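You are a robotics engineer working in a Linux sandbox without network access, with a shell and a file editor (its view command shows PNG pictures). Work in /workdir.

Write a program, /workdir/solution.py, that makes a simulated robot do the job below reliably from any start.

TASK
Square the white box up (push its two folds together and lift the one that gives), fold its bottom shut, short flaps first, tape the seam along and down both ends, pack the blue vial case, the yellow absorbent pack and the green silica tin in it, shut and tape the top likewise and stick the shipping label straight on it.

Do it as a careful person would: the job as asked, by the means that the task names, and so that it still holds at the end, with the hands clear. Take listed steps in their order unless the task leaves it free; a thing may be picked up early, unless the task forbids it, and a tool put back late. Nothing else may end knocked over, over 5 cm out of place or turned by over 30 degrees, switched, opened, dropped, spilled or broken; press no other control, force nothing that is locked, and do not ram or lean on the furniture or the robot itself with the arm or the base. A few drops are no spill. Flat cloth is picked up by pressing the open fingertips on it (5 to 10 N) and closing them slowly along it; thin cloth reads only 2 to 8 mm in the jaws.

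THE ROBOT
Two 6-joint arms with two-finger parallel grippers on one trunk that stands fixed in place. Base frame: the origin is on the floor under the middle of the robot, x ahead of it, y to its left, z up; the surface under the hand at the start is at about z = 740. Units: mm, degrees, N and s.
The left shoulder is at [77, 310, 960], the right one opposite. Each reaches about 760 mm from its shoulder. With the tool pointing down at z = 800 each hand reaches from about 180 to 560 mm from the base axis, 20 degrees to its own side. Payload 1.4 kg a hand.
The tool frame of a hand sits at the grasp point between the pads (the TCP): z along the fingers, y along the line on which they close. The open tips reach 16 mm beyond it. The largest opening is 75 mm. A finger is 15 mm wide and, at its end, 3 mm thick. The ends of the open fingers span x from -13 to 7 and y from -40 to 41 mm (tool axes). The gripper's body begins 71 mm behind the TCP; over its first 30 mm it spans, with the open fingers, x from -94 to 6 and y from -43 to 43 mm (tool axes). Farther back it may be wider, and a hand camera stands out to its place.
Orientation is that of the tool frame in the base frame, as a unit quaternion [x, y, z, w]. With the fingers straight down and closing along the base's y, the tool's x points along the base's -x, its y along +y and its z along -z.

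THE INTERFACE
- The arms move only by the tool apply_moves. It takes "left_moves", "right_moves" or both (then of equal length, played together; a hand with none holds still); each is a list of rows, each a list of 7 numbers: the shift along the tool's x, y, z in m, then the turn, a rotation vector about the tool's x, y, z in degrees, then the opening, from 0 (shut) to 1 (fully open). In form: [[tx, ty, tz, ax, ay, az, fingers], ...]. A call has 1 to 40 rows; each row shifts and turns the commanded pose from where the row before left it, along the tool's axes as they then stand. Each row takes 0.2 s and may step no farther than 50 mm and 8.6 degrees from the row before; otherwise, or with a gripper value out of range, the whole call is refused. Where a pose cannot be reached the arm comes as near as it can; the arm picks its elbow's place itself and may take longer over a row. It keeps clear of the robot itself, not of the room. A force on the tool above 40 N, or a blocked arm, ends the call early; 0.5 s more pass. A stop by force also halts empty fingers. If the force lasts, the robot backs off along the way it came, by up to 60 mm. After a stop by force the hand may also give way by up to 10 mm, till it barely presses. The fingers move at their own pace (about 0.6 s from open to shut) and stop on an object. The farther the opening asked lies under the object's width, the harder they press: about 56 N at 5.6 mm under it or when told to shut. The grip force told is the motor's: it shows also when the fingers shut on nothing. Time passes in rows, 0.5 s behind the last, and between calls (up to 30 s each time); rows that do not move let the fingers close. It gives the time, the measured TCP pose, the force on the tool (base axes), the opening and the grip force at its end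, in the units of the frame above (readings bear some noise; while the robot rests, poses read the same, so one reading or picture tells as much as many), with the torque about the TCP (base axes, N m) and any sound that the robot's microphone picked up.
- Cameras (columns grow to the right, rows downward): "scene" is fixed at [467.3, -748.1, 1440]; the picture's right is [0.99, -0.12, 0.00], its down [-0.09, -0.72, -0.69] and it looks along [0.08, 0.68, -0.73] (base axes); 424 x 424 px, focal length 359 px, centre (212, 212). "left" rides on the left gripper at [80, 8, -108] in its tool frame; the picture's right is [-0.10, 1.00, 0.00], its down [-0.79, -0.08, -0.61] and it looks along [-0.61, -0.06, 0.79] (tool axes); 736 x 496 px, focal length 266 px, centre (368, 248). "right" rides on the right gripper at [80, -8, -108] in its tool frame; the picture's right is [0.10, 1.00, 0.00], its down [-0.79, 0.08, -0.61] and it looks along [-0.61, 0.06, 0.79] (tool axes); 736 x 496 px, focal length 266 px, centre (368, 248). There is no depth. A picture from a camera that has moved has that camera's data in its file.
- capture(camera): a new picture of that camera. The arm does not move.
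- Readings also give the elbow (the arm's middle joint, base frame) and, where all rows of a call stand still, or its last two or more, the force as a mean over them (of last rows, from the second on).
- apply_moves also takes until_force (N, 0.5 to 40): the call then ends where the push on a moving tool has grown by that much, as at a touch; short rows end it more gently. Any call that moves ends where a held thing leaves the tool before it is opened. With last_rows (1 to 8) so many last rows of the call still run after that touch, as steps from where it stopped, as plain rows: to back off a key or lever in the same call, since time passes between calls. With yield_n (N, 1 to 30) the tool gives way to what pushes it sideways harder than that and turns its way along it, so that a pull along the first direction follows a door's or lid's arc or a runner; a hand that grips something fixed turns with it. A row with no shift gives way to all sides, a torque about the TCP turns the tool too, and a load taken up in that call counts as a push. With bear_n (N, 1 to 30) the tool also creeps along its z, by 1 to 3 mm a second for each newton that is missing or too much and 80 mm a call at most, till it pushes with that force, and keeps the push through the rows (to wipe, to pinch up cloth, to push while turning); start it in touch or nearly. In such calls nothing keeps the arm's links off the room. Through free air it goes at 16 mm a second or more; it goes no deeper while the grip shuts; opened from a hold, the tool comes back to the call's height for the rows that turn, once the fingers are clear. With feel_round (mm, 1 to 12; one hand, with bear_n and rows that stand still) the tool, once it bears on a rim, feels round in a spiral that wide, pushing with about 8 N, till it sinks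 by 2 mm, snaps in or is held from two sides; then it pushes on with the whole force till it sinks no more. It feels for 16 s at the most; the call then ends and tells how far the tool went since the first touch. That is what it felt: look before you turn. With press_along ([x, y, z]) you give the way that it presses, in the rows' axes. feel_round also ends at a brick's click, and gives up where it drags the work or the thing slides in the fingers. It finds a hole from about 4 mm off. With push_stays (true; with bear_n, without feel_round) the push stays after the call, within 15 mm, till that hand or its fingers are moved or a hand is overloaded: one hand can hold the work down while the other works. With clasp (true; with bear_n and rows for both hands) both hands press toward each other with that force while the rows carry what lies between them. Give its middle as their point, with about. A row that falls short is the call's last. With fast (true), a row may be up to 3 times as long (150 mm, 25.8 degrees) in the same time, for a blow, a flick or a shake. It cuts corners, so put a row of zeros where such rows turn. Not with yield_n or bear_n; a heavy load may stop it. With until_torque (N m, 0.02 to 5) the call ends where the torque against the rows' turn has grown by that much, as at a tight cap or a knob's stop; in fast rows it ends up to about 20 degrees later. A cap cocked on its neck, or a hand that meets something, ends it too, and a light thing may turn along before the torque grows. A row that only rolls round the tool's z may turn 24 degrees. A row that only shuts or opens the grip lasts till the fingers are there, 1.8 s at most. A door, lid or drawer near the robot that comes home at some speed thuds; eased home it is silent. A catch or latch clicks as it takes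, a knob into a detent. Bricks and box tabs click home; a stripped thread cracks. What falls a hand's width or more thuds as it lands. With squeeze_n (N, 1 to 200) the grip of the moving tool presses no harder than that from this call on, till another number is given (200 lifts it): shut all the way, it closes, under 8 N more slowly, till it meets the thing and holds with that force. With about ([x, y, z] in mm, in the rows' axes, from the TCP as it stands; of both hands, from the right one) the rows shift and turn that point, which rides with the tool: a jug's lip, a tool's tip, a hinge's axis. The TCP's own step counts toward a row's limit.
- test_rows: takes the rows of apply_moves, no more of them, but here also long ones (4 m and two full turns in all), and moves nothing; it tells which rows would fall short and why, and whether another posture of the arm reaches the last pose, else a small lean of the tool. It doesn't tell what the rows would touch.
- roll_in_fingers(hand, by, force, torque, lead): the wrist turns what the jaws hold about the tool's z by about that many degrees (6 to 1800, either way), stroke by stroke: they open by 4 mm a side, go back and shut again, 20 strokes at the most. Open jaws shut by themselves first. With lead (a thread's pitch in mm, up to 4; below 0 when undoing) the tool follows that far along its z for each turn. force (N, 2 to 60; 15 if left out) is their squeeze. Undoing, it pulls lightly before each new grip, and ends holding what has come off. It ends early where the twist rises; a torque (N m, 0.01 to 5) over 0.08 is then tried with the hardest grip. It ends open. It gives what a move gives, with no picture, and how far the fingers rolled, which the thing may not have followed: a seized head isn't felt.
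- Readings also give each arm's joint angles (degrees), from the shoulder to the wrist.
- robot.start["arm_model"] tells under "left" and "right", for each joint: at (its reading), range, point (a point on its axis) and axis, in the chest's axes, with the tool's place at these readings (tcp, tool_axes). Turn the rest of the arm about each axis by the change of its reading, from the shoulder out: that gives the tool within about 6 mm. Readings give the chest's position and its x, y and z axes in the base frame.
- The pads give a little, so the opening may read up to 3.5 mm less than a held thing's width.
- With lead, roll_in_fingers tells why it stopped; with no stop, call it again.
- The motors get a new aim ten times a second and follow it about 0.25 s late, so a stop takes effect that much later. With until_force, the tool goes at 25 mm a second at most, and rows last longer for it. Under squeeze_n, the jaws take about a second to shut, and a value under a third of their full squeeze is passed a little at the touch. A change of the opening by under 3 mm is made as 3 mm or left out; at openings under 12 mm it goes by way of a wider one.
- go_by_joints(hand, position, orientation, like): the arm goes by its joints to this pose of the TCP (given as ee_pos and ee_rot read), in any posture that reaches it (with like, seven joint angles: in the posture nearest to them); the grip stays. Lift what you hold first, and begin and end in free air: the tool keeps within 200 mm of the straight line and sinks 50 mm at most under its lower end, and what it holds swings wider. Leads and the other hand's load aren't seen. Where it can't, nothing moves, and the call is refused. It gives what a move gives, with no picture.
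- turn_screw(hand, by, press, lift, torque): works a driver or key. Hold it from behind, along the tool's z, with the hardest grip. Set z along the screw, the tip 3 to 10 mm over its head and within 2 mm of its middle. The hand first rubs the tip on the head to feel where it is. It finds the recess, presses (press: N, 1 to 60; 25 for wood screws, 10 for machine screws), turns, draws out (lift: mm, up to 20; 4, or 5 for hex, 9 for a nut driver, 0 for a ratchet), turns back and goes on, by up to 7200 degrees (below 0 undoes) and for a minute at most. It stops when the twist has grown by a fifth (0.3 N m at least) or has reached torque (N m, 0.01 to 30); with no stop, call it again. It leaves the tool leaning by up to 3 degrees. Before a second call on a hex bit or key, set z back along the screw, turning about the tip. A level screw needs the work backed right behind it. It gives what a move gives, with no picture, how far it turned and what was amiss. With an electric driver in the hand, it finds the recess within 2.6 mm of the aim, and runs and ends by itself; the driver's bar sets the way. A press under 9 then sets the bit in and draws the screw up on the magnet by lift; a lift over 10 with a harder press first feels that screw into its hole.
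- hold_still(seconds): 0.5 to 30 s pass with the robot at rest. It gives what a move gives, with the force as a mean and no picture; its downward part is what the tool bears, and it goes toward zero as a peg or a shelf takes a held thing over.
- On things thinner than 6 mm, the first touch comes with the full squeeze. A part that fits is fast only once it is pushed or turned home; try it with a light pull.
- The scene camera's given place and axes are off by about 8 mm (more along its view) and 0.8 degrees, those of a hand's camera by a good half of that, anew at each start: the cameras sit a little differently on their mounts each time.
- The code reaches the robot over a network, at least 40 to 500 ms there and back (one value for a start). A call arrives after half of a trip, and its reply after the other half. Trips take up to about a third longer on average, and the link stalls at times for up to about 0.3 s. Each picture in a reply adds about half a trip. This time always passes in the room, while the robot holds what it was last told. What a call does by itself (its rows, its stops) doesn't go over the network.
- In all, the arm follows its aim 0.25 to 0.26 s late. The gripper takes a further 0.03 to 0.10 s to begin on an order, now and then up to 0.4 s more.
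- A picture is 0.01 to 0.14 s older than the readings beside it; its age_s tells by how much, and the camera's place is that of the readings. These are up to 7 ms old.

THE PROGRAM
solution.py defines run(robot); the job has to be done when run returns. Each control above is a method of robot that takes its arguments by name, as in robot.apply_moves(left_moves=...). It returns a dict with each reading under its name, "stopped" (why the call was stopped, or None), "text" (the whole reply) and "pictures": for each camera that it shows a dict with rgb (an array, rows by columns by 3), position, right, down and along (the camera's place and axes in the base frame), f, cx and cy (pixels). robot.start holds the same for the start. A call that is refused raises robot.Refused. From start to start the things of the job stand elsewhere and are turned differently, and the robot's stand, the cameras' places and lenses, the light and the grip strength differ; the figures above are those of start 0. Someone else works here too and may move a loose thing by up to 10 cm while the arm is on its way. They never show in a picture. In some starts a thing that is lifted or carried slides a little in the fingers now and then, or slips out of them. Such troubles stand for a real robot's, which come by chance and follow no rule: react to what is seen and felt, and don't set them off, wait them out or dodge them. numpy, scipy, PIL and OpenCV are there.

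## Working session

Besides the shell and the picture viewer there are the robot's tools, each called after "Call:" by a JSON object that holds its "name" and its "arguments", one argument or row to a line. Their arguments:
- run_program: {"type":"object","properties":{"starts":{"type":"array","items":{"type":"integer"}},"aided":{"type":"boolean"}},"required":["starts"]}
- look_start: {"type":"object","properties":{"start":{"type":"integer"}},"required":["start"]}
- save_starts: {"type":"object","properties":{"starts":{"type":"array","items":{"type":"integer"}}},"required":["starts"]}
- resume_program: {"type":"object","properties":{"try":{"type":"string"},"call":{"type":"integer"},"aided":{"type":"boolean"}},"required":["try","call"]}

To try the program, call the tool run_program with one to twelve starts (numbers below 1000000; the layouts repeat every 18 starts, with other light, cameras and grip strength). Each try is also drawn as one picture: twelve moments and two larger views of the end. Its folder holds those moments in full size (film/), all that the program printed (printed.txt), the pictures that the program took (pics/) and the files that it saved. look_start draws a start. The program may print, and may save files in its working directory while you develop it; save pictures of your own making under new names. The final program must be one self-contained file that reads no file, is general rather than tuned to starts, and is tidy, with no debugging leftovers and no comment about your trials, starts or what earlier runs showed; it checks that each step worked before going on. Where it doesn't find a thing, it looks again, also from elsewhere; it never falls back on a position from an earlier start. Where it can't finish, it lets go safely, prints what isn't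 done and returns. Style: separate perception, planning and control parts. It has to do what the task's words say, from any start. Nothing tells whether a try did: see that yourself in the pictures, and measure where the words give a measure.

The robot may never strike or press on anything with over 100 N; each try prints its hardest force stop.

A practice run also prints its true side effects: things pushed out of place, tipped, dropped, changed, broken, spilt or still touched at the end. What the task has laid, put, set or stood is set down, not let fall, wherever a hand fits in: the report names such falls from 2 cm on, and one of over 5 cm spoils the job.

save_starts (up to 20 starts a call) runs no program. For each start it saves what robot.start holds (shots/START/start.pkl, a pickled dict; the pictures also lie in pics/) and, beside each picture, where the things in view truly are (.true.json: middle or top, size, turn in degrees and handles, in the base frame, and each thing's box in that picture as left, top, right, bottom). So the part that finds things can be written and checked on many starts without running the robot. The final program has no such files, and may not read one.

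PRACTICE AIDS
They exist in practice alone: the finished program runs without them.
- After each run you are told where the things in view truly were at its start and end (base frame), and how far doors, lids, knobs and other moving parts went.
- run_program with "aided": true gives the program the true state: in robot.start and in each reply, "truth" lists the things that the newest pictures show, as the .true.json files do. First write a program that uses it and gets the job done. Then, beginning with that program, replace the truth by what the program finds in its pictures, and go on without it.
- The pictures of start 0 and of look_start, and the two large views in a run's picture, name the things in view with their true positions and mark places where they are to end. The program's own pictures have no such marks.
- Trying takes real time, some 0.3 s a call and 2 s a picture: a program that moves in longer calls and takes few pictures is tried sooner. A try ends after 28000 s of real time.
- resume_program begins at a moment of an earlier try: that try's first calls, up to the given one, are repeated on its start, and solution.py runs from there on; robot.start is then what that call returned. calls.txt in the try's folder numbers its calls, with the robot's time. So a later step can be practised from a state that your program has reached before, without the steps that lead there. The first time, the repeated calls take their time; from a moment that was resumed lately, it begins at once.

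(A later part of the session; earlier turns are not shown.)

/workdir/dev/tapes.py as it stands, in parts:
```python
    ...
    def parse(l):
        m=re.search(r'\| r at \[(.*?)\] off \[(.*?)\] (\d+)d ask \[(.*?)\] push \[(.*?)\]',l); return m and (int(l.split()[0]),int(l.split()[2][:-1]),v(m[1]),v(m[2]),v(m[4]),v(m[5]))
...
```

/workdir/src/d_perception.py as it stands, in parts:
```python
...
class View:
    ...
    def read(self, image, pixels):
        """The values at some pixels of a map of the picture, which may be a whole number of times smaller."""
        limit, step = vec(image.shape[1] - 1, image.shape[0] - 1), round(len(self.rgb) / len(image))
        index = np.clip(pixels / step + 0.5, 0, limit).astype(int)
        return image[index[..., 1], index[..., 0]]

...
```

```bash
cd /workdir && grep -n "== 5" -A26 runs/130_start76/log.txt | cut -c1-200;  grep -E "^2[678][0-9] " runs/130_start76/moves.txt | cut -c1-220; grep -n "== 10" -A48 runs/130_start76/log.txt | tail -30| cut -c1-200; grep -E "^5[2-9][0-9] " runs/130_start76/moves.txt | grep -E "tape" | cut -c1-220; cat dev/ends.py | head -30
```

```text
81:== 5 call 269 t=620
82-   turn the box over
83- laying_down ->(489,-16,88) w3.8 8s  marg2@turn9=4
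84- shifting  w0.0 0s  
85-  [273] box (488,-144,141) tip180 lean0 [0,0,0,0] T (487,-152,139) z866 tip180 wall87 lb90 bb90 fb90 rb90 1s
86-  [280] box (484,-10,85) tip180 lean0 [0,0,0,0] T (480,-13,83) z866 tip180 wall87 lb90 bb90 fb90 rb90 1s
87- laying_down  w4.0 2s  marg1@ready0=3 marg2@leave10=4
88-  [284] box (482,-7,83) tip180 lean0 [0,0,0,0] T (480,-13,83) z866 tip180 wall87 bb90 fb90 rb90 1s
89-A try failed, as the left hand cannot reach [465. 153. 864.].
90-== r284 call 284 t=663
91-  [294] box (482,-9,84) tip180 lean0 [0,0,0,0] T (480,-13,83) z866 tip180 wall87 lb90 bb90 fb90 rb90 1s
92- laying_down ->(489,-16,88) w3.8 9s  marg2@turn9=4
93- shifting  w0.0 0s  
94-  [298] box (481,-13,84) tip180 lean0 [0,0,0,0] T (480,-13,83) z866 tip180 wall87 bb90 fb90 rb90 1s
95-  [305] box (499,-18,93) tip180 lean0 [0,0,0,0] T (491,-22,89) z866 tip180 wall87 bb90 fb90 rb90 1s
96- laying_down  w5.6 2s  marg2@take2=6
97-  [309] box (497,-17,92) tip180 lean0 [0,0,0,0] T (491,-22,89) z866 tip180 wall87 bb90 fb90 rb90 1s
98-  [316] box (452,47,95) tip90 lean0 [0,0,0,0] T (450,36,94) z818 tip90 wall87 bb90 fb90 rb90 2s
99- standing_up ->(546,-32,89) w1.5 4s  
100- shifting  w0.0 0s  
101-  [320] box (453,38,96) tip90 lean0 [0,0,0,0] T (450,36,94) z818 tip90 wall87 bb90 fb90 rb90 1s
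102-  [327] box (551,-36,89) tip90 lean0 [0,0,0,0] T (548,-44,87) z818 tip90 wall87 bb90 fb90 rb90 1s
103- standing_up  w1.5 0s  
104-  [331] box (550,-38,88) tip90 lean0 [0,0,0,0] T (548,-44,87) z818 tip90 wall87 lb90 fb90 rb90 1s
105-  [346] l case (489,287,-88) T (490,277,91) z759 0s
106-  [346] box (408,-54,84) tip0 lean0 [0,0,0,0] T (406,-58,83) z792 tip0 wall88 lb90 fb90 rb90 0s
107-== 6 call 346 t=796
270 prepare 28r | l at [373 -53 878] off [3. 0.1 1.6] 0d ask [0 0 0] push [1 0 0] F [0 0 0] w 0.0 | r at [603 -247 879] off [-0.8 2.2 -0.7] 1d ask [0 0 0] push [-2 -1 2] F [-5 1 0] w 0.0
274 prepare 1r | l at [370 -49 878] off [1.1 -0. -1. ] 1d ask [0 0 0] push [0 0 2] F [1 -2 1] w 0.0 | r at [599 -244 879] off [-1.3 1.2 -1.9] 0d ask [0 0 0] push [-1 -1 2] F [1 -1 0] w 0.0
275 shift 6r | l at [399 -73 876] off [-0.7 0.7 1. ] 1d ask [0 0 0] push [2 -2 -3] F [-3 3 0] w 0.0 | r at [576 -216 876] off [-0.6 1.1 -1.4] 0d ask [0 0 0] push [-2 -2 2] F [6 -1 0] w 0.0
276 shift 35r | l at [498 103 876] off [-0.3 -5.1 3. ] 1d ask [-1 -8 0] push [0 -7 0] F [-2 8 0] w 0.0 | r at [480 -124 876] off [-3.8 6.9 -1. ] 2d ask [1 8 0] push [-1 4 4] F [2 -7 -1] w 0.0
277 shift 9r | l at [493 126 886] off [1.8 -1.6 -0.2] 0d ask [0 0 0] push [-2 1 3] F [2 -1 0] w 0.0 | r at [484 -158 886] off [0.1 3.8 -0.5] 1d ask [0 0 0] push [-3 -2 4] F [1 1 -2] w 0.0
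281 prepare 23r | l at [465 135 862] off [2.6 -0.5 0.8] 1d ask [0 0 0] push [-1 3 2] F [1 1 2] w 74.7 | r at [440 -149 862] off [-0.6 4.4 -0.4] 1d ask [0 0 0] push [-10 -12 2] F [-1 0 2] w 74.9
284 prepare 3r | l at [467 138 862] off [0.2 -3.9 0.8] 2d ask [0 0 0] push [-1 3 2] F [1 1 2] w 74.7 | r at [435 -145 862] off [4.2 0.2 -0.4] 1d ask [0 0 0] push [-10 -12 2] F [-1 0 2] w 74.9
287 withdraw 2r | l at [467 134 863] off [-0.1 -0. 0.3] 0d ask [0 0 0] push [0 0 0] F [0 0 1] w 74.7
288 withdraw 7r | l at [467 134 913] off [0. 0.7 -0.9] 0d ask [0 0 0] push [0 -1 0] F [3 0 -3] w 74.7
289 withdraw 2r | r at [439 -145 862] off [-0.1 -0. -0.3] 0d ask [0 0 0] push [0 0 0] F [0 0 1] w 74.9
169- taping  w3.6 1s  xtures/0@down24=4
170-  [528] slide_in_jaws 3.472455508778283
171-  [530] box (512,-182,134) tip0 lean0 [90,90,46,45] T (500,-174,134) z792 tip0 wall88 rb90 lt88 bt47 ft47 rt88 1s
172-  [530] fit_across -2
173- taping  w3.6 1s  xtures/0@down24=4
174-A try failed, as the tape has not taken hold on the end wall.
175-== r534 call 534 t=1195
176-  [547] box (491,-159,133) tip0 lean0 [90,90,53,52] T (490,-164,134) z792 tip0 wall88 bb90 lt88 bt53 ft53 rt88 2s
177- taping ->(496,-178,138) w3.6 3s  xtures/0@down24=4
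178- shifting  w0.0 0s  
179-  [551] box (494,-162,133) tip0 lean0 [90,90,53,52] T (490,-164,134) z792 tip0 wall88 bb90 fb90 rb90 lt88 bt53 ft53 rt88 1s
180-  [558] box (495,-174,136) tip0 lean0 [90,90,53,52] T (488,-176,136) z792 tip0 wall88 bb90 fb90 rb90 lt88 bt53 ft53 rt88 1s
181- taping  w3.6 0s  xtures/0@down24=4
182- taking_gun  w0.0 0s  
183-  [562] pe gun (508,-415,61) T (505,-417,60) z769 0s
184-  [566] pe gun (508,-414,61) T (505,-417,60) z769 0s
185-  [570] slide_in_jaws 4.578020622199354
186- taping  w3.6 1s  xtures/0@down24=4
187-  [573] slide_in_jaws 3.2778902148356273
188-  [575] box (495,-173,138) tip0 lean0 [90,90,53,52] T (488,-176,136) z792 tip0 wall88 rb90 lt88 bt53 ft53 rt88 1s
189-  [575] fit_across 0
190- taping  w3.6 0s  xtures/0@down24=4
191-  [578] heard rip, snap, rip, rip stopped None
192-  [580] heard rip, rip, rip stopped None
193-  [585] heard rip, rip, rip, rip, rip stopped None
194-  [586] heard rip, rip, rip stopped None
195-  [587] heard rip, rip stopped None
196-  [588] heard snap, rip, snap stopped None
197-  [597] pe gun (508,-414,60) T (505,-416,60) z769 0s
198-  [600] box (492,-170,136) tip0 lean0 [90,90,90,90] T (488,-176,136) z792 tip0 wall88 lt90 bt90 ft90 rt90 1s
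527 tape 32r | r at [661 -301 1006] off [3. -2.9 -1. ] 0d ask [0 0 0] push [0 0 5] F [0 1 -5] w 21.9 | l at [446 -108 945] off [2.1 -3. 0.2] 1d ask [0 0 0] push [0 1 1] F [-3 2 -1] w 75.0
531 start_tape 3r | l at [454 -121 941] off [2.3 -1.9 0.3] 0d ask [0 0 0] push [1 0 1] F [-4 4 -3] w 75.0 | r at [628 -301 821] off [4. -1.9 3.4] 1d ask [0 0 0] push [3 2 1] F [-6 3 -6] w 21.9
532 start_tape 31r | l at [468 -136 846] off [-2.8 2. -8.6] 2d ask [0 0 -26] push [-1 2 -19] F [0 0 25] w 74.3
534 start_tape 45r | r at [586 -258 868] off [0.1 0.5 -1.5] 1d ask [0 0 0] push [1 -1 5] F [0 0 -5] w 21.9
572 tape 43r | r at [658 -300 1006] off [-1.4 -0.8 -2.3] 0d ask [0 0 0] push [1 0 4] F [3 -1 -4] w 21.9 | l at [435 -115 945] off [0.4 -1. 1.5] 0d ask [0 0 0] push [1 0 -1] F [-2 2 -1] w 75.0
576 start_tape 1r | l at [430 -114 941] off [-0.3 -0.4 -0.7] 1d ask [0 0 0] push [0 0 1] F [4 -3 2] w 75.0 | r at [619 -284 821] off [1. -0.8 2.2] 1d ask [0 0 0] push [2 2 0] F [-3 1 -4] w 21.9
577 start_tape 31r | l at [445 -128 846] off [-5.5 5. -8.3] 2d ask [0 0 -26] push [0 1 -21] F [-1 1 26] w 74.3
579 start_tape 45r | r at [574 -244 868] off [-2.5 1.6 -1.2] 1d ask [0 0 0] push [1 -1 4] F [5 -2 -3] w 21.9
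580 start_tape 26r | r at [514 -190 858] off [11.9 -5.4 1.6] 3d ask [0 0 -6] push [-1 -1 0] F [5 -1 4] w 21.9
581 start_tape 14r | l at [445 -128 881] off [0.4 -1.3 -1. ] 1d ask [0 0 0] push [0 1 1] F [0 2 -1] w 75.0 | r at [514 -190 858] off [11.7 -5.2 2.1] 3d ask [0 0 -6] push [-1 -1 -1] F [4 -2 3] w 21.9
582 start_tape 13r | l at [500 -106 887] off [1. 0.6 -0.1] 0d ask [0 0 0] push [0 -1 0] F [-7 2 -1] w 45.0
583 start_tape 9r | l at [500 -105 846] off [-0.2 -2. 0.4] 1d ask [0 0 -12] push [0 3 -12] F [2 -1 12] w 45.0 | r at [514 -190 858] off [11.4 -4.9 2.2] 3d ask [0 0 -6] push [-1 -1 -2] F [2 -1 3] w 21.9
587 finish_tape 113r | l at [500 -104 846] off [-5.2 0.7 -8.7] 2d ask [0 0 -28] push [1 5 -25] F [2 0 25] w 45.0 | r at [401 -88 798] off [0.5 7.6 0.4] 1d ask [4 -3 0] push [-1 -3 6] F [-3 4 -1] w 21.9
588 finish_tape 25r | r at [401 -88 792] off [5.3 9. 7.4] 2d ask [3 -3 0] push [2 -4 4] F [-3 5 -8] w 21.9
589 finish_tape 21r | l at [500 -104 881] off [1.1 0.1 -2.4] 1d ask [0 0 0] push [1 1 1] F [0 0 -2] w 45.0 | r at [386 -75 891] off [3.2 2.4 0.1] 1d ask [0 0 0] push [-6 -2 10] F [1 0 -5] w 21.9
"""ends.py RUN.. : rectified end walls and top from the looks after the top is taped"""
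exec(open('/workdir/dev/lib.py').read())
ims=[]
for r in sys.argv[1:]:
    d=glob.glob(f'/workdir/runs/{r}*')[0]; best={}
    fs=sorted(glob.glob(d+'/look*.pkl'))
    for f in fs[-14:]:
        n=int(f[-7:-4]); o=look_of(r,n); B=o['things'].get(BOX)
        if not B or not B.bottom_shut or B.tip!=0 or min(B.flaps)<90: continue
        T=B.top
        faces={'a':[[-116,-78,0],[-116,78,0],[-116,78,-103],[-116,-78,-103]],'b':[[116,78,0],[116,-78,0],[116,-78,-103],[116,78,-103]],'t':[[-116,78,0],[116,78,0],[116,-78,0],[-116,-78,0]]}
        for k,c in faces.items():
            c=T@np.array(c,float); g=np.array([c[0]+(c[1]-c[0])*a+(c[3]-c[0])*b for a in (.3,.5,.7) for b in (.1,.3,.5,.7,.9)]); nrm=g.mean(0)-B.frame.p
            for v in o['views']:
                if (v.camera.p-c[0])@nrm>0 and v.shows(g,o['bench'].blocks(BOX)).mean()>0.7 and v.project(c)[1].min()>50:
                    a=cv2.contourArea(v.project(c)[0].astype(np.float32))*(1+(k=='t')*10*(f==fs[-1]))
                    if a>best.get(k,(0,))[0]: best[k]=(a,v,c,n)
    for k in 'ab':
        if k not in best: ims.append(np.zeros((170,250,3),np.uint8)); continue
        a,v,c,n=best[k]; H=cv2.getPerspectiveTransform(v.project(c)[0].astype(np.float32),np.float32([[10,10],[240,10],[240,160],[10,160]]))
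        im=cv2.warpPerspective(v.rgb[:,:,::-1].copy(),H,(250,170),flags=cv2.INTER_CUBIC); cv2.putText(im,f'{r[-8:]} {k} {n}{v.name[0]}',(4,14),0,0.45,(0,255,255),1); ims.append(im)
montage(ims,6)
```

```bash
cd /workdir && sed -n 1,95p src/a_geometry.py; cat src/b_shapes.py src/c_models.py
```

```text
"""Sets up a flat carton, packs it, tapes it shut and labels it, with two arms.

The parts are: geometry, models of the things, perception, planning, control and the job.
Lengths are in mm, angles in degrees and forces in N, in the robot's base frame.
"""
from collections import namedtuple
from contextlib import suppress
from dataclasses import dataclass, replace
from functools import cached_property, lru_cache, partial
from itertools import accumulate, combinations, product

import cv2
import numpy as np
from scipy.optimize import least_squares
from scipy.spatial.distance import cdist
from scipy.spatial.transform import Rotation


class Trouble(Exception):
    """A step cannot be done, or did not work."""


class NoRoom(Trouble):
    """No way of doing a step is within reach and clear of all else."""


# ======================================================================================
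# Geometry
# ======================================================================================

def vec(*values):
    return np.array(values, float)


ZERO, UP, EYE = vec(0, 0, 0), vec(0, 0, 1), np.eye(3)
TABLE = 740.0


def unit(v):
    v = np.asarray(v, float)
    return v / np.linalg.norm(v, axis=-1, keepdims=True)


def sin(angle):
    return np.sin(np.radians(angle))


def cos(angle):
    return np.cos(np.radians(angle))


def tan(angle):
    return np.tan(np.radians(angle))


def bearing(y, x):
    return np.degrees(np.arctan2(y, x))


def wrap(angle, period=360):
    return (angle + period / 2) % period - period / 2


def rot_x(angle):
    c, s = cos(angle), sin(angle)
    return np.array([[1, 0, 0], [0, c, -s], [0, s, c]])


def rot_y(angle):
    c, s = cos(angle), sin(angle)
    return np.array([[c, 0, s], [0, 1, 0], [-s, 0, c]])


def rot_z(angle):
    c, s = cos(angle), sin(angle)
    return np.array([[c, -s, 0], [s, c, 0], [0, 0, 1]])


def rot(turn):
    return cv2.Rodrigues(np.radians(turn))[0]


def turn_of(R):
    return Rotation.from_matrix(R).as_rotvec(degrees=True)


def axes(z, x):
    """The orientation with this z axis whose x axis lies nearest to x."""
    z, x = unit(z), np.asarray(x, float)
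    x = unit(x - z * (x @ z))
    y = z[[1, 2, 0]] * x[[2, 0, 1]] - z[[2, 0, 1]] * x[[1, 2, 0]]
    return np.array([x, y, z]).T


def line(a, b, spacing):


# ======================================================================================
# Models of the robot and the things
# ======================================================================================

Block = namedtuple("Block", "frame half")
Balls = namedtuple("Balls", "centres radii")


def block(centre, size, R=EYE):
    return Block(Frame(centre, R), np.asarray(size, float) / 2)


def balls(*groups):
    """Joins groups of centres, each with one radius or with its own radii."""
    groups = [(np.atleast_2d(centres), radius) for centres, radius in groups]
    return Balls(np.vstack([c for c, _ in groups]),
                 np.concatenate([np.zeros(len(c)) + radius for c, radius in groups]))


def carried(frame, shape):
    return Balls(frame @ shape.centres, shape.radii)


def gaps(shape, blocks):
    """The distance from the nearest ball of the shape to each block."""
    places, halves = np.array([(b.frame.p, b.half) for b in blocks]).transpose(1, 0, 2)[..., None]
    local = np.array([b.frame.R.T for b in blocks]) @ (shape.centres.T.copy() - places)
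    beyond = np.abs(local) - halves
    distance = np.sqrt((np.maximum(beyond, 0) ** 2).sum(1)) + np.minimum(beyond.max(1), 0)
    return (distance - shape.radii).min(1)


def gap_between(a, b):
    """The room between two arms, with an allowance that grows with the thickness of their parts."""
    def facing(shape, other):
        low, high = (other.centres.T - other.radii).min(1), (other.centres.T + other.radii).max(1)
        distance = np.linalg.norm(shape.centres - np.clip(shape.centres, low, high), axis=1) - shape.radii
        return distance < max(distance.min() + 1, 80)

    i, j = facing(a, b), facing(b, a)
    radii = a.radii[i, None] + b.radii[j]
    return (cdist(a.centres[i], b.centres[j]) - radii - np.minimum(0.3 * radii, 12)).min()


def finger_points():
    """Points on the skin of one finger of a shut gripper, in the tool's axes."""
    sections = ((16, -12, 3), (-19, -33, 10), (-45, -55, 19), (-68, -94, 27))
    points = []
    for lower, upper in zip(sections, sections[1:]):
        for z, fin, thickness in np.linspace(lower, upper, 3, endpoint=upper is sections[-1]):
            points += [line((fin, y, z), (6, y, z), 16) for y in (0, thickness)]
    return np.vstack(points)


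FINGER = finger_points()
PALM = np.array(list(product(np.linspace(-88, 0, 7), np.linspace(-39, 39, 6), (-77, -95))))
ARM_LINKS = {1: balls((line((0, 0, 60), (0, 0, 264), 35), 48)),
             2: balls((line((-60, 0, 30), (-60, 0, 245), 25), 36)),
             3: balls((line((0, -20, 0), (0, 20, 0), 20), 38), (line(ZERO, (0, 0, 74), 25), 36)),
             4: balls((line((-45, 0, 0), (20, 0, 0), 20), 36))}
TRUNK = [block((20, 0, 840), (300, 900, 110)), block((20, 0, 1100), (90, 90, 500))]
TABLE_TOP = block((900, 0, TABLE - 50), (1280, 2000, 100))


@lru_cache(maxsize=64)
def hand_shape(hand, grip):
    """Balls that fill the gripper and its camera, in the tool's axes."""
    finger = FINGER + vec(0, grip * FULL_OPENING / 2, 0)
    camera = camera_mount(hand).p
    return balls((finger, 0), (finger * vec(1, -1, 1), 0), (PALM, 7),
                 (line((-10, 0, -112), camera, 10), 6), (camera + vec(2, 0, -2), 17),
                 (line((-44, 0, -125), (-44, 0, -166), 14), 35))


def arm_shape(hand, q, grip):
    frames = chain(hand, q)
    links = [carried(frames[k], shape) for k, shape in ARM_LINKS.items()]
    return balls(carried(frames[-1], hand_shape(hand, grip)), *links)


def guarded(hand, q, shape):
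    """An arm's shape with the room round its elbow and wrist that the robot keeps the other arm out of."""
    frames = chain(hand, q)
    return balls(shape, (frames[2] @ vec(-60, 0, 0), 110), (frames[4] @ vec(-72, 0, 0), 40))


class Model(namedtuple("Model", "edges tangents skin colours blocks")):
    """What a thing looks like: points on its edges and on its coloured skin, and its bulk."""

    def at(self, frame):
        return Model(frame @ self.edges, self.tangents @ frame.R.T, frame @ self.skin, self.colours,
                     [Block(frame @ b.frame, b.half) for b in self.blocks])


def joined(*models):
    arrays = [np.concatenate(group) for group in list(zip(*models))[:4]]
    return Model(*arrays, [b for model in models for b in model.blocks])


def spread(half, spacing):
    count = max(1, round(2 * half / spacing))
    return ((np.arange(count) + 0.5) / count * 2 - 1) * half


def cuboid(size, colour, centre=ZERO, spacing=12.0):
    """A cuboid, or a plate if one side of it is nought."""
    half = np.asarray(size, float) / 2
    edges, tangents, skin = [], [], []
    for k in range(3):
        i, j = (k + 1) % 3, (k + 2) % 3
        if half[k]:
            for a, b in set(product((-half[i], half[i]), (-half[j], half[j]))):
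                along = spread(half[k], spacing)[:, None] * EYE[k]
                edges += list(along + a * EYE[i] + b * EYE[j])
                tangents += [EYE[k]] * len(along)
        if half[i] and half[j]:
            grid = product({-half[k], half[k]}, spread(half[i], spacing * 1.5), spread(half[j], spacing * 1.5))
            skin += [c * EYE[k] + a * EYE[i] + b * EYE[j] for c, a, b in grid]
    model = Model(np.array(edges), np.array(tangents), np.array(skin), np.full(len(skin), colour),
                  [block(ZERO, size)])
    return model.at(Frame(centre))


def drum(radius, height, colour, centre=ZERO, hollow=0.0):
    """An upright cylinder, or a disc if it has no height."""
    angles = np.linspace(0, 360, int(radius * 0.8), endpoint=False)
    ring = np.column_stack([cos(angles), sin(angles), 0 * angles])
    top, rims = UP * height / 2, {-height / 2, height / 2}
    skin = np.vstack([ring * (radius - 5) + top, ring * (hollow + 5) + top, ring * radius])
    side = radius * 2 * cos(45)
    model = Model(np.vstack([ring * radius + UP * z for z in rims]), np.vstack([np.cross(UP, ring)] * len(rims)),
                  skin, np.full(len(skin), colour),
                  [block(ZERO, (side, side, height), rot_z(a)) for a in (0, 30, 60)])
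    return model.at(Frame(centre))


def outline(corners, spacing=10.0):
    """Edges alone, from pairs of corners."""
    runs = [line(a, b, spacing) for a, b in corners]
    tangents = [np.tile(unit(run[-1] - run[0]), (len(run), 1)) for run in runs]
    return Model(np.vstack(runs), np.vstack(tangents), np.zeros((0, 3)), np.array([], str), [])


def padded(model, by):
    return model._replace(blocks=[Block(b.frame, b.half + by) for b in model.blocks])


def skin_of(model):
    return model._replace(edges=model.edges[:0], tangents=model.tangents[:0])


def edges_of(model):
    return model._replace(skin=model.skin[:0], colours=model.colours[:0])


def fingers_model():
    """The outline of the open fingers as their own camera sees it, in the tool's axes."""
    edges = vec(((3.3, 3.6, 16), (7.7, 6.2, -16)), ((7.7, 6.7, -18), (7.7, 17.6, -43)),
                ((-11.3, 1.2, 16), (-31.3, 0.5, -17)), ((3.7, 1.4, 18), (-8.3, 1.2, 18)))
    edges = edges + vec(0, FULL_OPENING / 2, 0)
    return outline([*edges, *(edges * vec(1, -1, 1))], 3)


# --- things that lie on the table; their frames are on it -----------------------------

CASE, PACK, TIN = "blue vial case", "yellow absorbent pack", "green silica tin"
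GUN, FEEDER, LEAFLET, FLAT, BOX = "tape gun", "label feeder", "leaflet", "flat box", "box"
ITEM_SIZE = {CASE: vec(85, 50, 38), PACK: vec(90, 52, 30), TIN: vec(48, 48, 36)}
LABEL, BARE_FEEDER = "shipping label", "empty feeder"
LOOSE = (*ITEM_SIZE, GUN, FEEDER)
LABEL_SIZE, LABEL_PLACE, LABEL_PINCH = vec(114, 76, 0), vec(-25.7, 0, 75.5), 17.0
LABEL_BED = vec(*product(range(-40, 21, 6), range(-28, 29, 7), [LABEL_PLACE[2]]))
ROLLER, ROLLER_RADIUS, HANDLE = vec(104.5, -59.5, 29), 12.0, vec(-125, -27.5, 29)
HUB, HUB_RADIUS = vec(0, 0, 54), 37.5

# How each thing is held: its width in the fingers, how far they open for it, the squeeze, and its weight.
Holding = namedtuple("Holding", "width opening squeeze weight")
HOLDING = {CASE: Holding(50, 1.0, 15, 1), PACK: Holding(51, 1.0, 10, 0.5), TIN: Holding(48, 1.0, 15, 0.5),
           GUN: Holding(21, 0.7, 200, 4), LABEL: Holding(0, 0.45, 200, 0)}


def flat_box_model():
    """Its x lies along the folds, and the fold that gives is at y = -185."""
    corners = []
    for side in (-1, 1):
        corners += [((126.8 * side, -178, 13), (126.8 * side, 28, 13)),
                    ((123 * side, 43, 12.7), (123 * side, 178, 7.8)),
                    ((58 * side, -183.5, 13), (120 * side, -183.5, 13)),
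                    ((56 * side, 182.7, 7.8), (118 * side, 182.7, 7.8))]
    return joined(outline(corners), skin_of(cuboid((246, 366, 0), "white", (0, 0, 7), 14)))


def gun_model():
    """The gun lies on its side, with its x from the handle toward the roller."""
    return joined(cuboid((129, 22, 28), "red", HANDLE, 9), drum(ROLLER_RADIUS, 48, "dark", ROLLER),
                  drum(54, 48, "orange", (0, 0, 30), hollow=38), drum(HUB_RADIUS, 0, "red", HUB))


# The tape on its way from the roll to the roller.
LOOSE_TAPE = cuboid((106, 0, 48), "orange", spacing=5).at(Frame((52, -63, 29), rot_z(-9.5)))
FEEDER_BODY = cuboid((107, 118, 73), "dark", (4.7, 0, 36.5))
MODELS = {
    CASE: cuboid(ITEM_SIZE[CASE], "blue", (0, 0, 19), 7),
    PACK: cuboid(ITEM_SIZE[PACK], "yellow", (0, 0, 15), 7),
    TIN: drum(24, 36, "green", (0, 0, 18)),
    GUN: gun_model(),
    FEEDER: joined(FEEDER_BODY, cuboid(LABEL_SIZE, "white", LABEL_PLACE, 6)),
    BARE_FEEDER: FEEDER_BODY,
    LABEL: cuboid(LABEL_SIZE + 25 * UP, "white", -12 * UP),     # with the room into which it droops
    LEAFLET: cuboid((297, 420, 0), "grey", spacing=20).at(placing((-148.5, 0, 0), ZERO, rot_y(-63))),
    FLAT: flat_box_model(),
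}


@dataclass(frozen=True)
class Thing:
    name: str
    place: Frame
    is_round, on_side = False, False

    @property
    def ways_up(self):
        return [self]

    @property
    def form(self):
        return MODELS[self.name]

    @property
    def holding(self):
        return HOLDING[self.name]

    @cached_property
    def model(self):
        return self.form.at(self.place)

    def at(self, place):
        return replace(self, place=place)


@dataclass(frozen=True)
class Item(Thing):
    """One of the things to be packed. After a fall it may lie on its side."""
    may_have_fallen: bool = False
    on_side: bool = False

    @property
    def size(self):
        return ITEM_SIZE[self.name][[0, 2, 1] if self.on_side else [0, 1, 2]]

    @property
    def form(self):
        if not self.on_side:
            return MODELS[self.name]
        length, width, height = self.size / 2
        form = MODELS[self.name].at(placing(UP * width, UP * height, rot_x(90)))
        flanks = outline([((x, -width, height), (x, width, height)) for x in (-length, length)], 5)
        return joined(form, flanks) if self.name == TIN else form

    @property
    def ways_up(self):
        return [self, replace(self, on_side=not self.on_side)] if self.may_have_fallen else [self]

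    @property
    def holding(self):
        return HOLDING[self.name]._replace(width=self.size[1])

    @property
    def is_round(self):
        return self.name == TIN and not self.on_side


def thing_at(name, place, lost=False):
    return Item(name, place, may_have_fallen=lost) if name in ITEM_SIZE else Thing(name, place)


# --- the box, once it is open ---------------------------------------------------------

HALF_LENGTH, HALF_WIDTH, FLAP, HALF_CARD = 112.0, 77.0, 75.0, 2.0
SHORT_HINGE, LONG_HINGE, LID = 47.0, 51.0, 53.0
# The flaps of one end, and the walls that they hang on, are numbered left, right, near, far.
SHORT_FLAPS, LONG_FLAPS = (0, 1), (2, 3)
HINGE_HEIGHT = (SHORT_HINGE, SHORT_HINGE, LONG_HINGE, LONG_HINGE)
HALF_HINGE = (HALF_WIDTH, HALF_WIDTH, HALF_LENGTH, HALF_LENGTH)
# Points that the tape must cover, on both sides of the seam and down the end at which it is cut.
SEAM = vec(*product(range(-100, 101, 20), (-8, 8), [LID + 1]))
TAIL = vec(*product([HALF_LENGTH + 3], (-8, 0, 8), (LID - 28, LID - 34, LID - 40)))
# Points inside the open box, and points on the tape that the label hides.
INSIDE = vec(*product(range(-100, 101, 5), range(-70, 71, 5), [0]))
UNDER_LABEL = vec(*product(range(-45, 46, 5), (4, 12), [LID + 1]))
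UPRIGHT, SHUT = (0.0, 0.0, 0.0, 0.0), (90.0, 90.0, 90.0, 90.0)


def card(width, height, centre=ZERO):
    """An upright plate whose colour counts only on its outside, toward y."""
    plate = cuboid((width, 0, height), "grey", centre)
    return plate._replace(skin=plate.skin + vec(0, 3.1, 0))


WALL_PLATES = [card(2 * half, 2 * height) for half, height in zip(HALF_HINGE, HINGE_HEIGHT)]
FLAP_PLATES = [card(2 * half - 8, FLAP, UP * FLAP / 2) for half in HALF_HINGE]


def walls(lean):
    """The frames in the middle of the walls, each with its y outward."""
    across = vec(sin(lean), cos(lean), 0) * HALF_WIDTH
    return (Frame((HALF_LENGTH, 0, 0), rot_z(-90 - lean)), Frame((-HALF_LENGTH, 0, 0), rot_z(90 - lean)),
            Frame(across), Frame(-across, rot_z(180)))


@lru_cache(maxsize=256)
def carton_form(lean, flaps, bottom_shut):
    parts = []
    for k, wall in enumerate(walls(lean)):
        parts += [WALL_PLATES[k].at(wall), FLAP_PLATES[k].at(wall @ Frame(UP * HINGE_HEIGHT[k], rot_x(flaps[k]))),
                  FLAP_PLATES[k].at(wall @ Frame(-UP * HINGE_HEIGHT[k], rot_x(180 - 90 * bottom_shut)))]
    return joined(*parts)


@dataclass(frozen=True)
class Carton(Thing):
    """The box. Its x runs along its length to the left and its z to the end that is worked on.

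    place: the frame on the table under its middle, with x along the box
    tip: 0 with that end up, 90 with it toward the robot, 180 with it down
    lean: how far the walls are out of square
    flaps: how far that end's left, right, near and far flaps are folded in
    in_doubt: the flaps that have been worked on since they were last seen
    """
    tip: float = 0.0
    lean: float = 0.0
    flaps: tuple = UPRIGHT
    bottom_shut: bool = False
    in_doubt: tuple = ()

    @property
    def depth(self):
        """How far the end that points down lies from the middle."""
        return LID if self.bottom_shut and self.tip < 90 else LONG_HINGE + FLAP

    @cached_property
    def attitude(self):
        half_width = HALF_CARD + HALF_WIDTH * cos(self.lean)
        return Frame(UP * (half_width * abs(sin(self.tip)) + self.depth * abs(cos(self.tip))), rot_x(-self.tip))

    @property
    def frame(self):
        return self.place @ self.attitude

    @property
    def top(self):
        """The frame in the middle of the shut flaps of a standing box."""
        return self.frame @ Frame(UP * LID)

    def hinge(self, flap, angle):
        """The frame on the hinge of a flap that is folded in by an angle, with z along the flap and y outward."""
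        return self.frame @ walls(self.lean)[flap] @ Frame(UP * HINGE_HEIGHT[flap], rot_x(angle))

    def folded(self, angle, *flaps):
        return replace(self, flaps=tuple(float(angle) if k in flaps else old for k, old in enumerate(self.flaps)))

    def expected(self, angle, *flaps):
        return replace(self.folded(angle, *flaps), in_doubt=flaps)

    def surrounds(self, thing):
        return bool(np.all(np.abs(self.place.inverse @ thing.place.p)[:2] < (HALF_LENGTH, HALF_WIDTH)))

    @property
    def upsets(self):
        """The states in which a mishap may leave the box."""
        states = ((0, 0), (90, 0), *(((180, 0),) if self.bottom_shut else ((90, 40), (90, 75))))
        return [replace(self, tip=tip, lean=lean) for tip, lean in states if self.flaps == UPRIGHT]

    def without(self, *flaps):
        """The model with no bulk where these flaps are."""
        return self.model._replace(blocks=[b for k, b in enumerate(self.model.blocks) if k % 3 != 1 or k // 3 not in flaps])

    @property
    def form(self):
        return carton_form(self.lean, self.flaps, self.bottom_shut).at(self.attitude)

    @property
    def solid(self):
        """The model with the room between the walls filled."""
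        inside = 2 * vec(HALF_LENGTH - HALF_WIDTH * abs(sin(self.lean)), HALF_WIDTH * cos(self.lean), SHORT_HINGE)
        return self.model._replace(blocks=[*self.model.blocks, Block(self.frame, inside / 2)])
```

```bash
cd /workdir && sed -n 200,630p src/d_perception.py
```

```text
def edge_pairs(model, view, blocks, reach):
    """The edge points that the view shows and has an edge for, with that edge, and how many it shows."""
    shown = np.flatnonzero(view.shows(model.edges, [*model.blocks, *blocks]))
    if not len(shown):
        return shown, np.zeros((0, 2)), np.zeros((0, 2)), 0
    pixels, across, found = view.crossings(model.edges[shown], model.tangents[shown], reach)
    return shown[found], pixels[found], across[found], len(shown)


def refine(build, spreads, views, blocks=()):
    """Fits the numbers that build a model, all nought at first, to the edges in the views."""
    values = np.zeros(len(spreads))
    for reach in (6, 4, 3):
        model = build(values)
        pairs = [(view, *edge_pairs(model, view, blocks, reach)[:3]) for view in views]
        slopes = np.dstack([build(values + step * 0.1).edges - model.edges for step in np.eye(len(values))]) * 10

        def misfit(change):
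            edges = model.edges + slopes @ change
            return np.concatenate([((view.project(edges[index])[0] - pixels) * across).sum(1)
                                   for view, index, pixels, across in pairs])

        values = values + robust_step(misfit, values, spreads, reach / 2.5)
    return values


def robust_step(misfit, values, spreads, scale):
    """The change of the values that makes the misfits small, giving large ones little weight."""
    count, base = len(values), misfit(0 * values)
    slopes = np.column_stack([misfit(step * 0.01) - base for step in np.eye(count)]) * 100
    prior, change = 1 / np.asarray(spreads, float) ** 2, np.zeros(count)
    for _ in range(6):
        weights = 0.15 / (1 + ((base + slopes @ change) / scale) ** 2) ** 2
        change = -np.linalg.solve(slopes.T * weights @ slopes + np.diag(prior),
                                  slopes.T @ (weights * base) + prior * values)
    return change


# The shares of a model's edges that must be found in the views to accept it, and to look no further.
LIKELY, SURE = 0.56, 0.78


def support(model, views, blocks=()):
    """The share of a model's edges that the views bear out, and how many they show.

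    The share is none if its colours are amiss. Grey does not count, as it takes on the table's tint in the shade,
    and white counts little against a colour, as it may be glare.
    """
    blocks, misses, shown, likeness, wanted = [*model.blocks, *blocks], [], 0, 0.0, 0.0
    for view in views:
        index, pixels, across, count = edge_pairs(model, view, blocks, 4)
        misses += list(np.abs(((view.project(model.edges[index])[0] - pixels) * across).sum(1)))
        shown += count
        skin = view.shows(model.skin, blocks) & (model.colours != "grey")
        likeness += skin_match(view, model.skin[skin], model.colours[skin], 1).sum()
        wanted += np.where(view.read(view.coloured["white"], view.project(model.skin[skin])[0]), 0.08, 0.3).sum()
    found = np.clip((4.0 - np.array(misses)) / 2.8, 0, 1).sum()
    return found / max(shown, 25) * (likeness >= wanted), shown


def share_coloured(points, colour, views, blocks):
    """The share of the points, as often as they are seen, that have a colour; None if hardly any is seen."""
    seen = np.concatenate([view.read(view.coloured[colour], view.project(points[view.shows(points, blocks)])[0])
                           for view in views])
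    return seen.mean() if len(seen) > len(points) / 3 else None


def locate(form, guess, reach, turn, views, blocks=()):
    found = search(form, guess, reach, turn, views, blocks) if reach else guess
    if reach > 40 or turn > 30:
        found = search(form, found, 20, 15, views, blocks)
    return nudged(found, refine(lambda values: form.at(nudged(found, values)), (8, 8, 8), views, blocks))


def fit_thing(guess, reach, turn, views, blocks):
    if guess.name == BOX:
        return fit_carton(guess, reach, turn, views, blocks)
    return guess.at(locate(guess.form, guess.place, reach, 1 if guess.is_round else turn, views, blocks))


def fit_carton(guess, reach, turn, views, blocks):
    """The box near a guess, with the lean of its walls and the angles of the flaps that are in doubt."""
    loose = not guess.bottom_shut and guess.flaps != SHUT
    cartons = [replace(guess, lean=guess.lean + lean) for lean in (-24, -12, 0, 12, 24)
               if not lean or loose and guess.tip == 90]
    if guess.in_doubt and reach:
        cartons.append(guess.folded(0, *guess.in_doubt))
    found = max((c.at(locate(c.form, c.place, reach, turn, views, blocks)) for c in cartons),
                key=lambda c: agreement(c.model, views, blocks))
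    for flap in guess.in_doubt:
        found = max((found.folded(angle, flap) for angle in range(-11, 96, 4)),
                    key=lambda c: agreement(edges_of(c.model), views, blocks, 2)
                    - 0.05 * abs(c.flaps[flap] - guess.flaps[flap]))

    def build(values):
        return replace(found, place=nudged(found.place, values), lean=found.lean + values[3] * loose,
                       flaps=tuple(found.flaps + values[4:] * np.isin(range(4), guess.in_doubt)), in_doubt=())

    return build(refine(lambda values: build(values).model, (6, 6, 4, 4, 4, 4, 4, 4), views, blocks))


def crept(carton, views, blocks):
    """A box that is being held shut, where the views show that it has crept to along its length."""
    seen = fit_carton(replace(carton, flaps=SHUT, in_doubt=()), 0, 0, views, blocks)
    along = (carton.place.inverse @ seen.place.p)[0] * (support(seen.model, views, blocks)[0] > LIKELY)
    return carton.at(carton.place @ Frame((along, 0, 0)))


def fit_across(model, direction, views, blocks):
    """How far in a direction a model has to be shifted to suit the views, if it does so anywhere near."""
    shifted = {shift: model.at(Frame(direction * shift)) for shift in range(-22, 23)}
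    best = max(shifted, key=lambda shift: agreement(shifted[shift], views, blocks, 2))
    return best if support(shifted[best], views, blocks)[0] > LIKELY else None


def slide_in_jaws(hub, view):
    """How far the red hub of the tape gun is seen to lie from the frame in which it is expected."""
    patches = cv2.findContours(view.coloured["red"].astype(np.uint8), cv2.RETR_EXTERNAL, cv2.CHAIN_APPROX_NONE)[0]
    if not patches:
        return np.inf
    rim, eye = cv2.convexHull(max(patches, key=cv2.contourArea))[:, 0], hub.inverse @ view.camera
    rays = view.rays(rim[rim[:, 1] > 6]) @ eye.R.T
    if len(rays) < 8:
        return np.inf
    x, y, _ = (eye.p - rays * eye.p[2] / rays[:, 2:]).T
    a, b, c = np.linalg.lstsq(np.column_stack([2 * x, 2 * y, 1 + 0 * x]), x * x + y * y, rcond=None)[0]
    return np.linalg.norm(eye.p + (vec(a, b, 0) - eye.p) * HUB_RADIUS / np.sqrt(a * a + b * b + c))


# --- calibration ----------------------------------------------------------------------

# How far an arm's joint readings and its camera's place and turn may be off, and how much
# further the camera may stray in any one posture.
ARM_SPREADS = vec(0.7, 0.6, 0.6, 1.5, 2, 2.5, 0.8, 0.8, 1.5, 0.3, 0.3, 0.3)
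STRAY_SPREADS = vec(1.2, 1.2, 1.2, 0.18, 0.18, 0.18)


def adjusted(frame, values):
    return frame @ Frame(values[:3], rot(values[3:]))


def align_camera(views, model, spreads, blocks=()):
    """The true frame of the camera that took these views, from a model whose place is known."""
    given = views[0].camera

    def score(values):
        for view in views:
            view.camera = adjusted(given, values)
        return sum(edge_match(view, model.edges, model.tangents, 2).sum() for view in views)

    values = max(np.random.default_rng(0).normal(0, 1.3, (600, 6)) * spreads, key=score)
    for reach in (6, 4, 3, 3):
        score(values)
        pairs = [(view, *edge_pairs(model, view, blocks, reach)[:3]) for view in views]

        def misfit(change):
            camera = adjusted(given, values + change)
            return 2 * np.concatenate([((view.project(model.edges[index], camera)[0] - pixels) * across).sum(1)
                                       for view, index, pixels, across in pairs])

        values = values + robust_step(misfit, values, spreads, reach)
    score(values)
    return views[0].camera


def mount_from_fingers(hand, views):
    """Where a hand's camera sits, from the open fingers, which alone stay put in its pictures."""
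    blend = np.percentile([view.rgb for view in views], 70, axis=0).astype(np.uint8)
    view = View(hand, {**views[0].picture, "rgb": blend}, camera_mount(hand), None, views[0].white, 25)
    return align_camera([view], fingers_model(), vec(3, 3, 5.5, 0.3, 0.3, 0.3))


def matched_rays(views):
    """Pairs of rays from two views to the same feature, with the numbers of the views."""
    numbers, rays = [], []
    for (i, a), (j, b) in combinations(enumerate(view.features for view in views), 2):
        if min(len(a[0]), len(b[0])) > 2:
            distance = 2 - 2 * a[1] @ b[1].T
            nearest, rows = np.argpartition(distance, 1, axis=1), np.arange(len(distance))
            clear = distance[rows, nearest[:, 0]] < 0.6 * distance[rows, nearest[:, 1]]
            clear &= distance.argmin(0)[nearest[:, 0]] == rows
            numbers += [(i, j)] * clear.sum()
            rays.append(np.stack([a[0][clear], b[0][nearest[clear, 0]]], axis=1))
    every = len(numbers) // 3000 + 1
    return np.array(numbers)[::every], np.concatenate(rays)[::every]


class Calibration:
    """Finds the errors of the joint readings from the hands' views of the same features and things."""

    def __init__(self, views, readings, mounts):
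        self.views, self.readings, self.mounts = views, readings, mounts
        self.numbers, self.rays = matched_rays(views)
        self.errors = np.zeros(24 + 6 * len(views))
        self.spreads = np.concatenate([ARM_SPREADS, ARM_SPREADS, np.tile(STRAY_SPREADS, len(views))])

    def result(self, hand, errors=None):
        """The offsets of the arm's joints and the mount of its camera."""
        own = (self.errors if errors is None else errors)[12 * HANDS.index(hand):][:12]
        return own[:6], adjusted(self.mounts[hand], own[6:])

    def _cameras(self, errors):
        arms = {hand: self.result(hand, errors) for hand in HANDS}
        return [adjusted(tool_at(view.name, q + arms[view.name][0]) @ arms[view.name][1], stray)
                for view, q, stray in zip(self.views, self.readings, errors[24:].reshape(-1, 6))]

    def _ray_misfit(self, cameras):
        places, turns = np.array([c.p for c in cameras]), np.array([c.R for c in cameras])
        a, b = np.einsum("nkij,nkj->kni", turns[self.numbers], self.rays)
        base = unit(places[self.numbers[:, 0]] - places[self.numbers[:, 1]])
        size = np.sqrt((np.cross(a, base) ** 2 + np.cross(b, base) ** 2).sum(1))
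        return (np.cross(a, b) * base).sum(1) / size * self.views[0].focal

    def _correct(self, change):
        self.errors = self.errors + change
        for view, camera in zip(self.views, self._cameras(self.errors)):
            view.camera = camera

    def fit_features(self):
        for scale in (30, 14, 6, 3):
            self._correct(robust_step(lambda change: self._ray_misfit(self._cameras(self.errors + change)) * 4 / scale,
                                      self.errors, self.spreads, 4))

    def fit_things(self, things):
        """Adds the edges of things of known size, which fix the height; gives the things anew."""
        shifts, count = np.zeros(3 * len(things)), len(self.errors)

        def placed(values):
            return [thing.at(nudged(thing.place, v)) for thing, v in zip(things, values.reshape(-1, 3))]

        def model(values):
            return joined(*(thing.model for thing in placed(values)))

        for reach in (9, 6, 4, 3, 3):
            pairs = [edge_pairs(model(shifts), view, TRUNK, reach)[:3] for view in self.views]

            def misfit(change):
                cameras, edges = self._cameras(self.errors + change[:count]), model(shifts + change[count:]).edges
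                return np.concatenate([3 * self._ray_misfit(cameras)] + [
                    1.5 * ((view.project(edges[index], camera)[0] - pixels) * across).sum(1)
                    for view, camera, (index, pixels, across) in zip(self.views, cameras, pairs)])

            change = robust_step(misfit, np.concatenate([self.errors, shifts]),
                                 np.concatenate([self.spreads, np.full(len(shifts), 20)]), reach)
            self._correct(change[:count])
            shifts = shifts + change[count:]
        return placed(shifts)


def white_of(views):
    """The colour that a camera gives to the box, the brightest thing in the middle of the table."""
    grid = np.array(list(product(range(330, 640, 6), range(-300, 300, 6), [TABLE])))
    tints = []
    for view in views:
        shades = view.read(view.rgb, view.project(grid[view.shows(grid)])[0]).astype(float)
        if len(shades) > 300:
            bright = np.median(shades[shades[:, 2] >= np.percentile(shades[:, 2], 85)], axis=0)
            tints.append(bright / bright.mean())
    return np.median(tints, axis=0) if tints else np.ones(3)


# --- finding things on the table ------------------------------------------------------

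GRID_X, GRID_Y = np.arange(220, 900, 5), np.arange(-760, 800, 5)
GRID = np.array(list(product(GRID_X, GRID_Y, [TABLE]))).reshape(len(GRID_X), len(GRID_Y), 3)
# By which colours, at what height and over what width a thing is first made out, and how far
# from there and from straight it is then sought.
CLUES = {FLAT: (["white"], 9, 250, 50, 45), CASE: (["blue"], 15, 60, 30, 90), PACK: (["yellow"], 12, 60, 30, 90),
         TIN: (["green"], 15, 40, 30, 90), GUN: (["orange", "red"], 30, 110, 30, 180),
         FEEDER: (["dark"], 0, 100, 60, 45), LEAFLET: (["grey"], 0, 250, 130, 20),
         BOX: (["grey"], 0, 160, 70, 45)}


def colour_map(views, colours, height):
    """For each spot of the grid, the share of the views in which it has one of these colours."""
    points = GRID.reshape(-1, 3) + UP * height
    votes, seen = np.zeros(len(points)), np.zeros(len(points))
    for view in views:
        shown, pixels = view.shows(points, TRUNK), view.project(points)[0]
        votes += shown * sum(view.read(view.coloured[colour], pixels) for colour in colours)
        seen += shown
    return (votes / (seen + 0.3)).reshape(GRID.shape[:2])


def telling(views, thing):
    """The views that fix a thing's place. For a low thing, one along the table does not."""
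    return [view for view in views if thing.name not in LOOSE or unit(view.camera.p - thing.place.p)[2] > sin(24)]


class Bench:
    """What is known of the table and of the things on it."""

    def __init__(self):
        self.things = {}
        self.near, self.right, self.left = GRID_X[0], GRID_Y[0], GRID_Y[-1]

    @property
    def table(self):
        return block((self.near + 400, (self.left + self.right) / 2, TABLE - 50), (800, self.left - self.right, 100))

    @property
    def floor(self):
        """The floor round the table, over which nothing is to be carried."""
        return [block((x, y, 0), (2000, 2000, 100))
                for x, y in ((self.near - 1000, 0), (500, self.right - 1000), (500, self.left + 1000))]

    @property
    def fixtures(self):
        """The trunk, and the wall that may stand at the table's left edge."""
        return [*TRUNK, block((self.near + 200, self.left + 90, TABLE + 400), (1400, 200, 1000))]

    def blocks(self, *without):
        """Everything that stands on the table or about it."""
        return self.fixtures + [b for name, thing in self.things.items() if name not in without for b in thing.model.blocks]

    def put(self, thing):
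        self.things[thing.name] = thing

    def inset(self, points):
        """How far points lie inside the table's edges."""
        x, y = points[..., 0], points[..., 1]
        return np.minimum(x - self.near, np.minimum(y - self.right, self.left - y))

    def measure_table(self, views):
        bare = colour_map(views, ["table"], 0) > 0.45
        rows, columns = np.flatnonzero(bare.sum(1) > 30), np.flatnonzero(bare.sum(0) > 12)
        if not len(rows) or not len(columns):
            raise Trouble("the table is not to be seen")
        self.near, self.right, self.left = GRID_X[rows[0]], GRID_Y[columns[0]], GRID_Y[columns[-1]]

    def spot(self, name, views):
        """Where on the table the thing's colours show best, if anywhere."""
        colours, height, width = CLUES[name][:3]
        within = self.inset(GRID) > 25 * (name in (FEEDER, LEAFLET, BOX))
        if name in (FLAT, BOX, LEAFLET):
            within &= (GRID[..., 0] > 700) if name == LEAFLET else (GRID[..., 0] < 640)
        share = cv2.GaussianBlur(colour_map(views, colours, height) * within, (0, 0), width / 15)
        return GRID.reshape(-1, 3)[share.argmax()] if share.max() > 0.2 else None

    def find(self, name, views, others=()):
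        """Looks for a thing as it is expected, then anywhere, also in the other states given.

        Tells whether it was found.
        """
        blocks, known = self.blocks(name), self.things.get(name)

        def guesses():
            if known:
                yield [(known, 0, 0), *((thing, 20, 8) for thing in (known, *others))]
                yield [(thing, 105, 25) for thing in (known, *others)]
            spot = self.spot(name, views)
            if spot is not None:
                place = level(750 if name == LEAFLET else spot[0], spot[1], known.place.yaw if known else 0)
                states = (*(known or thing_at(name, place, lost=True)).ways_up, *others)
                yield [(thing.at(place), *CLUES[name][3:]) for thing in states]

        best, most = None, 0
        for group in guesses():
            for guess, reach, turn in group:
                if not telling(views, guess):
                    continue
                thing = fit_thing(guess, reach, turn, telling(views, guess), blocks)
                share, shown = support(thing.model, telling(views, thing), blocks)
                evidence = (share - 0.45) * shown / len(thing.model.edges)
                if share > LIKELY and evidence > 1.1 * most:
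                    best, most, sure = thing, evidence, share > SURE
            if best and sure:
                break
        if best:
            self.put(best)
        return bool(best)

    def review(self, views, *without):
        """Finds anew the things that the views show to have left their places."""
        for name, thing in list(self.things.items()):
            if name not in without and name in LOOSE:
                share, shown = support(thing.model, telling(views, thing), self.blocks(name))
                if shown > 25 and share < LIKELY:
                    self.find(name, views)


class Eyes:
    """Takes pictures and knows where the cameras truly are."""

    def __init__(self, robot, arms):
        self.robot, self.arms = robot, arms
        self.mounts = {hand: camera_mount(hand) for hand in HANDS}
        self.white = {name: np.ones(3) for name in CAMERAS}
        self.scene = None

    def look(self, *names, hiding=HANDS):
        """Views from the cameras named, or from all, without the parts in which the hiding arms show."""
        robot = balls(*(arm_shape(hand, self.arms.joints(hand), self.arms.width(hand) / FULL_OPENING)
                        for hand in hiding))
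        views = []
        for name in names or CAMERAS:
            picture = self.robot.capture(camera=name)["pictures"][name]
            if name in HANDS:
                camera = self.arms.tool(name) @ self.mounts[name]
            else:
                camera = self.scene or Frame(picture["position"], axes(picture["along"], picture["right"]))
            views.append(View(name, picture, camera, robot, self.white[name]))
        return views

    def calibrate(self, views, readings, bench):
        """From the survey's views and the joint readings that go with those of the hands."""
        of = {name: [view for view in views if view.name == name] for name in CAMERAS}
        self.white = {name: white_of(of[name]) for name in CAMERAS}
        for view in views:
            view.white = self.white[view.name]
        close = [view for view in views if view.name in HANDS]
        fit = Calibration(close, readings, {hand: mount_from_fingers(hand, of[hand]) for hand in HANDS})
        fit.fit_features()
        spots = {name: bench.spot(name, close) for name in (FLAT, *ITEM_SIZE)}
        rough = [fit_thing(thing_at(name, level(*spot[:2], 0)), *CLUES[name][3:], close[::3], TRUNK)
                 for name, spot in spots.items() if spot is not None]
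        if not rough:
            raise Trouble("neither the box nor what goes in it is to be seen")
        for thing in fit.fit_things(rough):
            bench.put(thing)
        self.mounts = {hand: fit.result(hand)[1] for hand in HANDS}
        self.arms.recalibrate({hand: fit.result(hand)[0] for hand in HANDS})
        bench.measure_table(close)
        for name in (*LOOSE, LEAFLET, FLAT):
            if not bench.find(name, close):
                bench.things.pop(name, None)
        known = joined(*(thing.model for thing in bench.things.values()))
        self.scene = align_camera(of["scene"], known, vec(6, 6, 10, 0.7, 0.7, 0.7), TRUNK)
```

```bash
cd /workdir && cat > dev/lint.py <<'EOF'
import ast,glob,re,collections
src=''.join(open(f).read() for f in sorted(glob.glob('/workdir/src/[a-y]_*.py')))
T=ast.parse(src); used=collections.Counter()
for n in ast.walk(T):
    if isinstance(n,ast.Name) and isinstance(n.ctx,ast.Load): used[n.id]+=1
    if isinstance(n,ast.Attribute) and isinstance(n.ctx,ast.Load): used[n.attr]+=1
defs=[]
for n in T.body:
    if isinstance(n,(ast.Import,ast.ImportFrom)): defs+=[a.asname or a.name for a in n.names]
    if isinstance(n,(ast.FunctionDef,ast.ClassDef)): defs.append(n.name)
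    if isinstance(n,ast.ClassDef): defs+=[m.name for m in n.body if isinstance(m,ast.FunctionDef)]
    if isinstance(n,ast.Assign): defs+=[x.id for t in n.targets for x in ast.walk(t) if isinstance(x,ast.Name)]
print('unused',[d for d in defs if not used[d] and not d.startswith('__')])
top=[n.name for n in T.body if isinstance(n,(ast.FunctionDef,ast.ClassDef))]
print('dups',[k for k,v in collections.Counter(top).items() if v>1])
for f in ast.walk(T):
    if isinstance(f,ast.FunctionDef):
        loads={n.id for n in ast.walk(f) if isinstance(n,ast.Name) and isinstance(n.ctx,ast.Load)}
        st={n.id for n in ast.walk(f) if isinstance(n,ast.Name) and isinstance(n.ctx,ast.Store)}|{a.arg for a in f.args.args}
        u=st-loads-{'self','_'}
        if u: print('unused local',f.name,u)
for fn in sorted(glob.glob('/workdir/src/[a-y]_*.py')):
    for i,l in enumerate(open(fn)):
        if len(l.rstrip('\n'))>120 or l.rstrip('\n')!=l.rstrip(): print(fn[13:],i+1,len(l),l.rstrip())
print(len(src.split('\n')),'lines')
EOF
python dev/lint.py
```

```text
unused ['least_squares', 'wrap', 'TABLE_TOP']
dups []
unused local aim {'hand'}
c_models.py 292 125         return self.model._replace(blocks=[b for k, b in enumerate(self.model.blocks) if k % 3 != 1 or k // 3 not in flaps])
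d_perception.py 514 125         return self.fixtures + [b for name, thing in self.things.items() if name not in without for b in thing.model.blocks]
e_planning2.py 207 126         spots = spots[(reach > 260) & (reach < 500) & (self.bench.inset(spots) > 45) & (spots[:, 1] < self.bench.left - 130)]
e_planning3.py 165 139             (side * HALF_LENGTH - up * sin(box.lean), -up * cos(box.lean), SHORT_HINGE + FLAP - deep + back), rot_x(turn) @ grasp), grip))
e_planning3.py 258 123     """Both long flaps, already bent, are pushed level. The fingertips leave outward, lest they clasp the rising flaps."""
e_planning3.py 295 123         return touch(top, (hold_along + back, 0, height), axes((-sin(hold_tilt), 0, -cos(hold_tilt)), X), -UP, force, 1.0)
e_planning3.py 307 125     for along, height, force in ((-wall - 15, -TAPE_END, 0), (-wall, -TAPE_END, 0), (-wall, -TAPE_END, 5), (-wall, -14, 5)):
e_planning3.py 393 123 @recipe(tilt=(0, 15, 55), spin=(-100, 0, 100), turn=(-90, 0, 90), lift=(12, 20, 120), end=[0, 180], flipped=[False, True])
f_control.py 167 124             apart.append(gap_between(*(guarded(hand, q, self.shape(hand, q, goals[hand].grip)) for hand, q in at.items())))
2967 lines
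```

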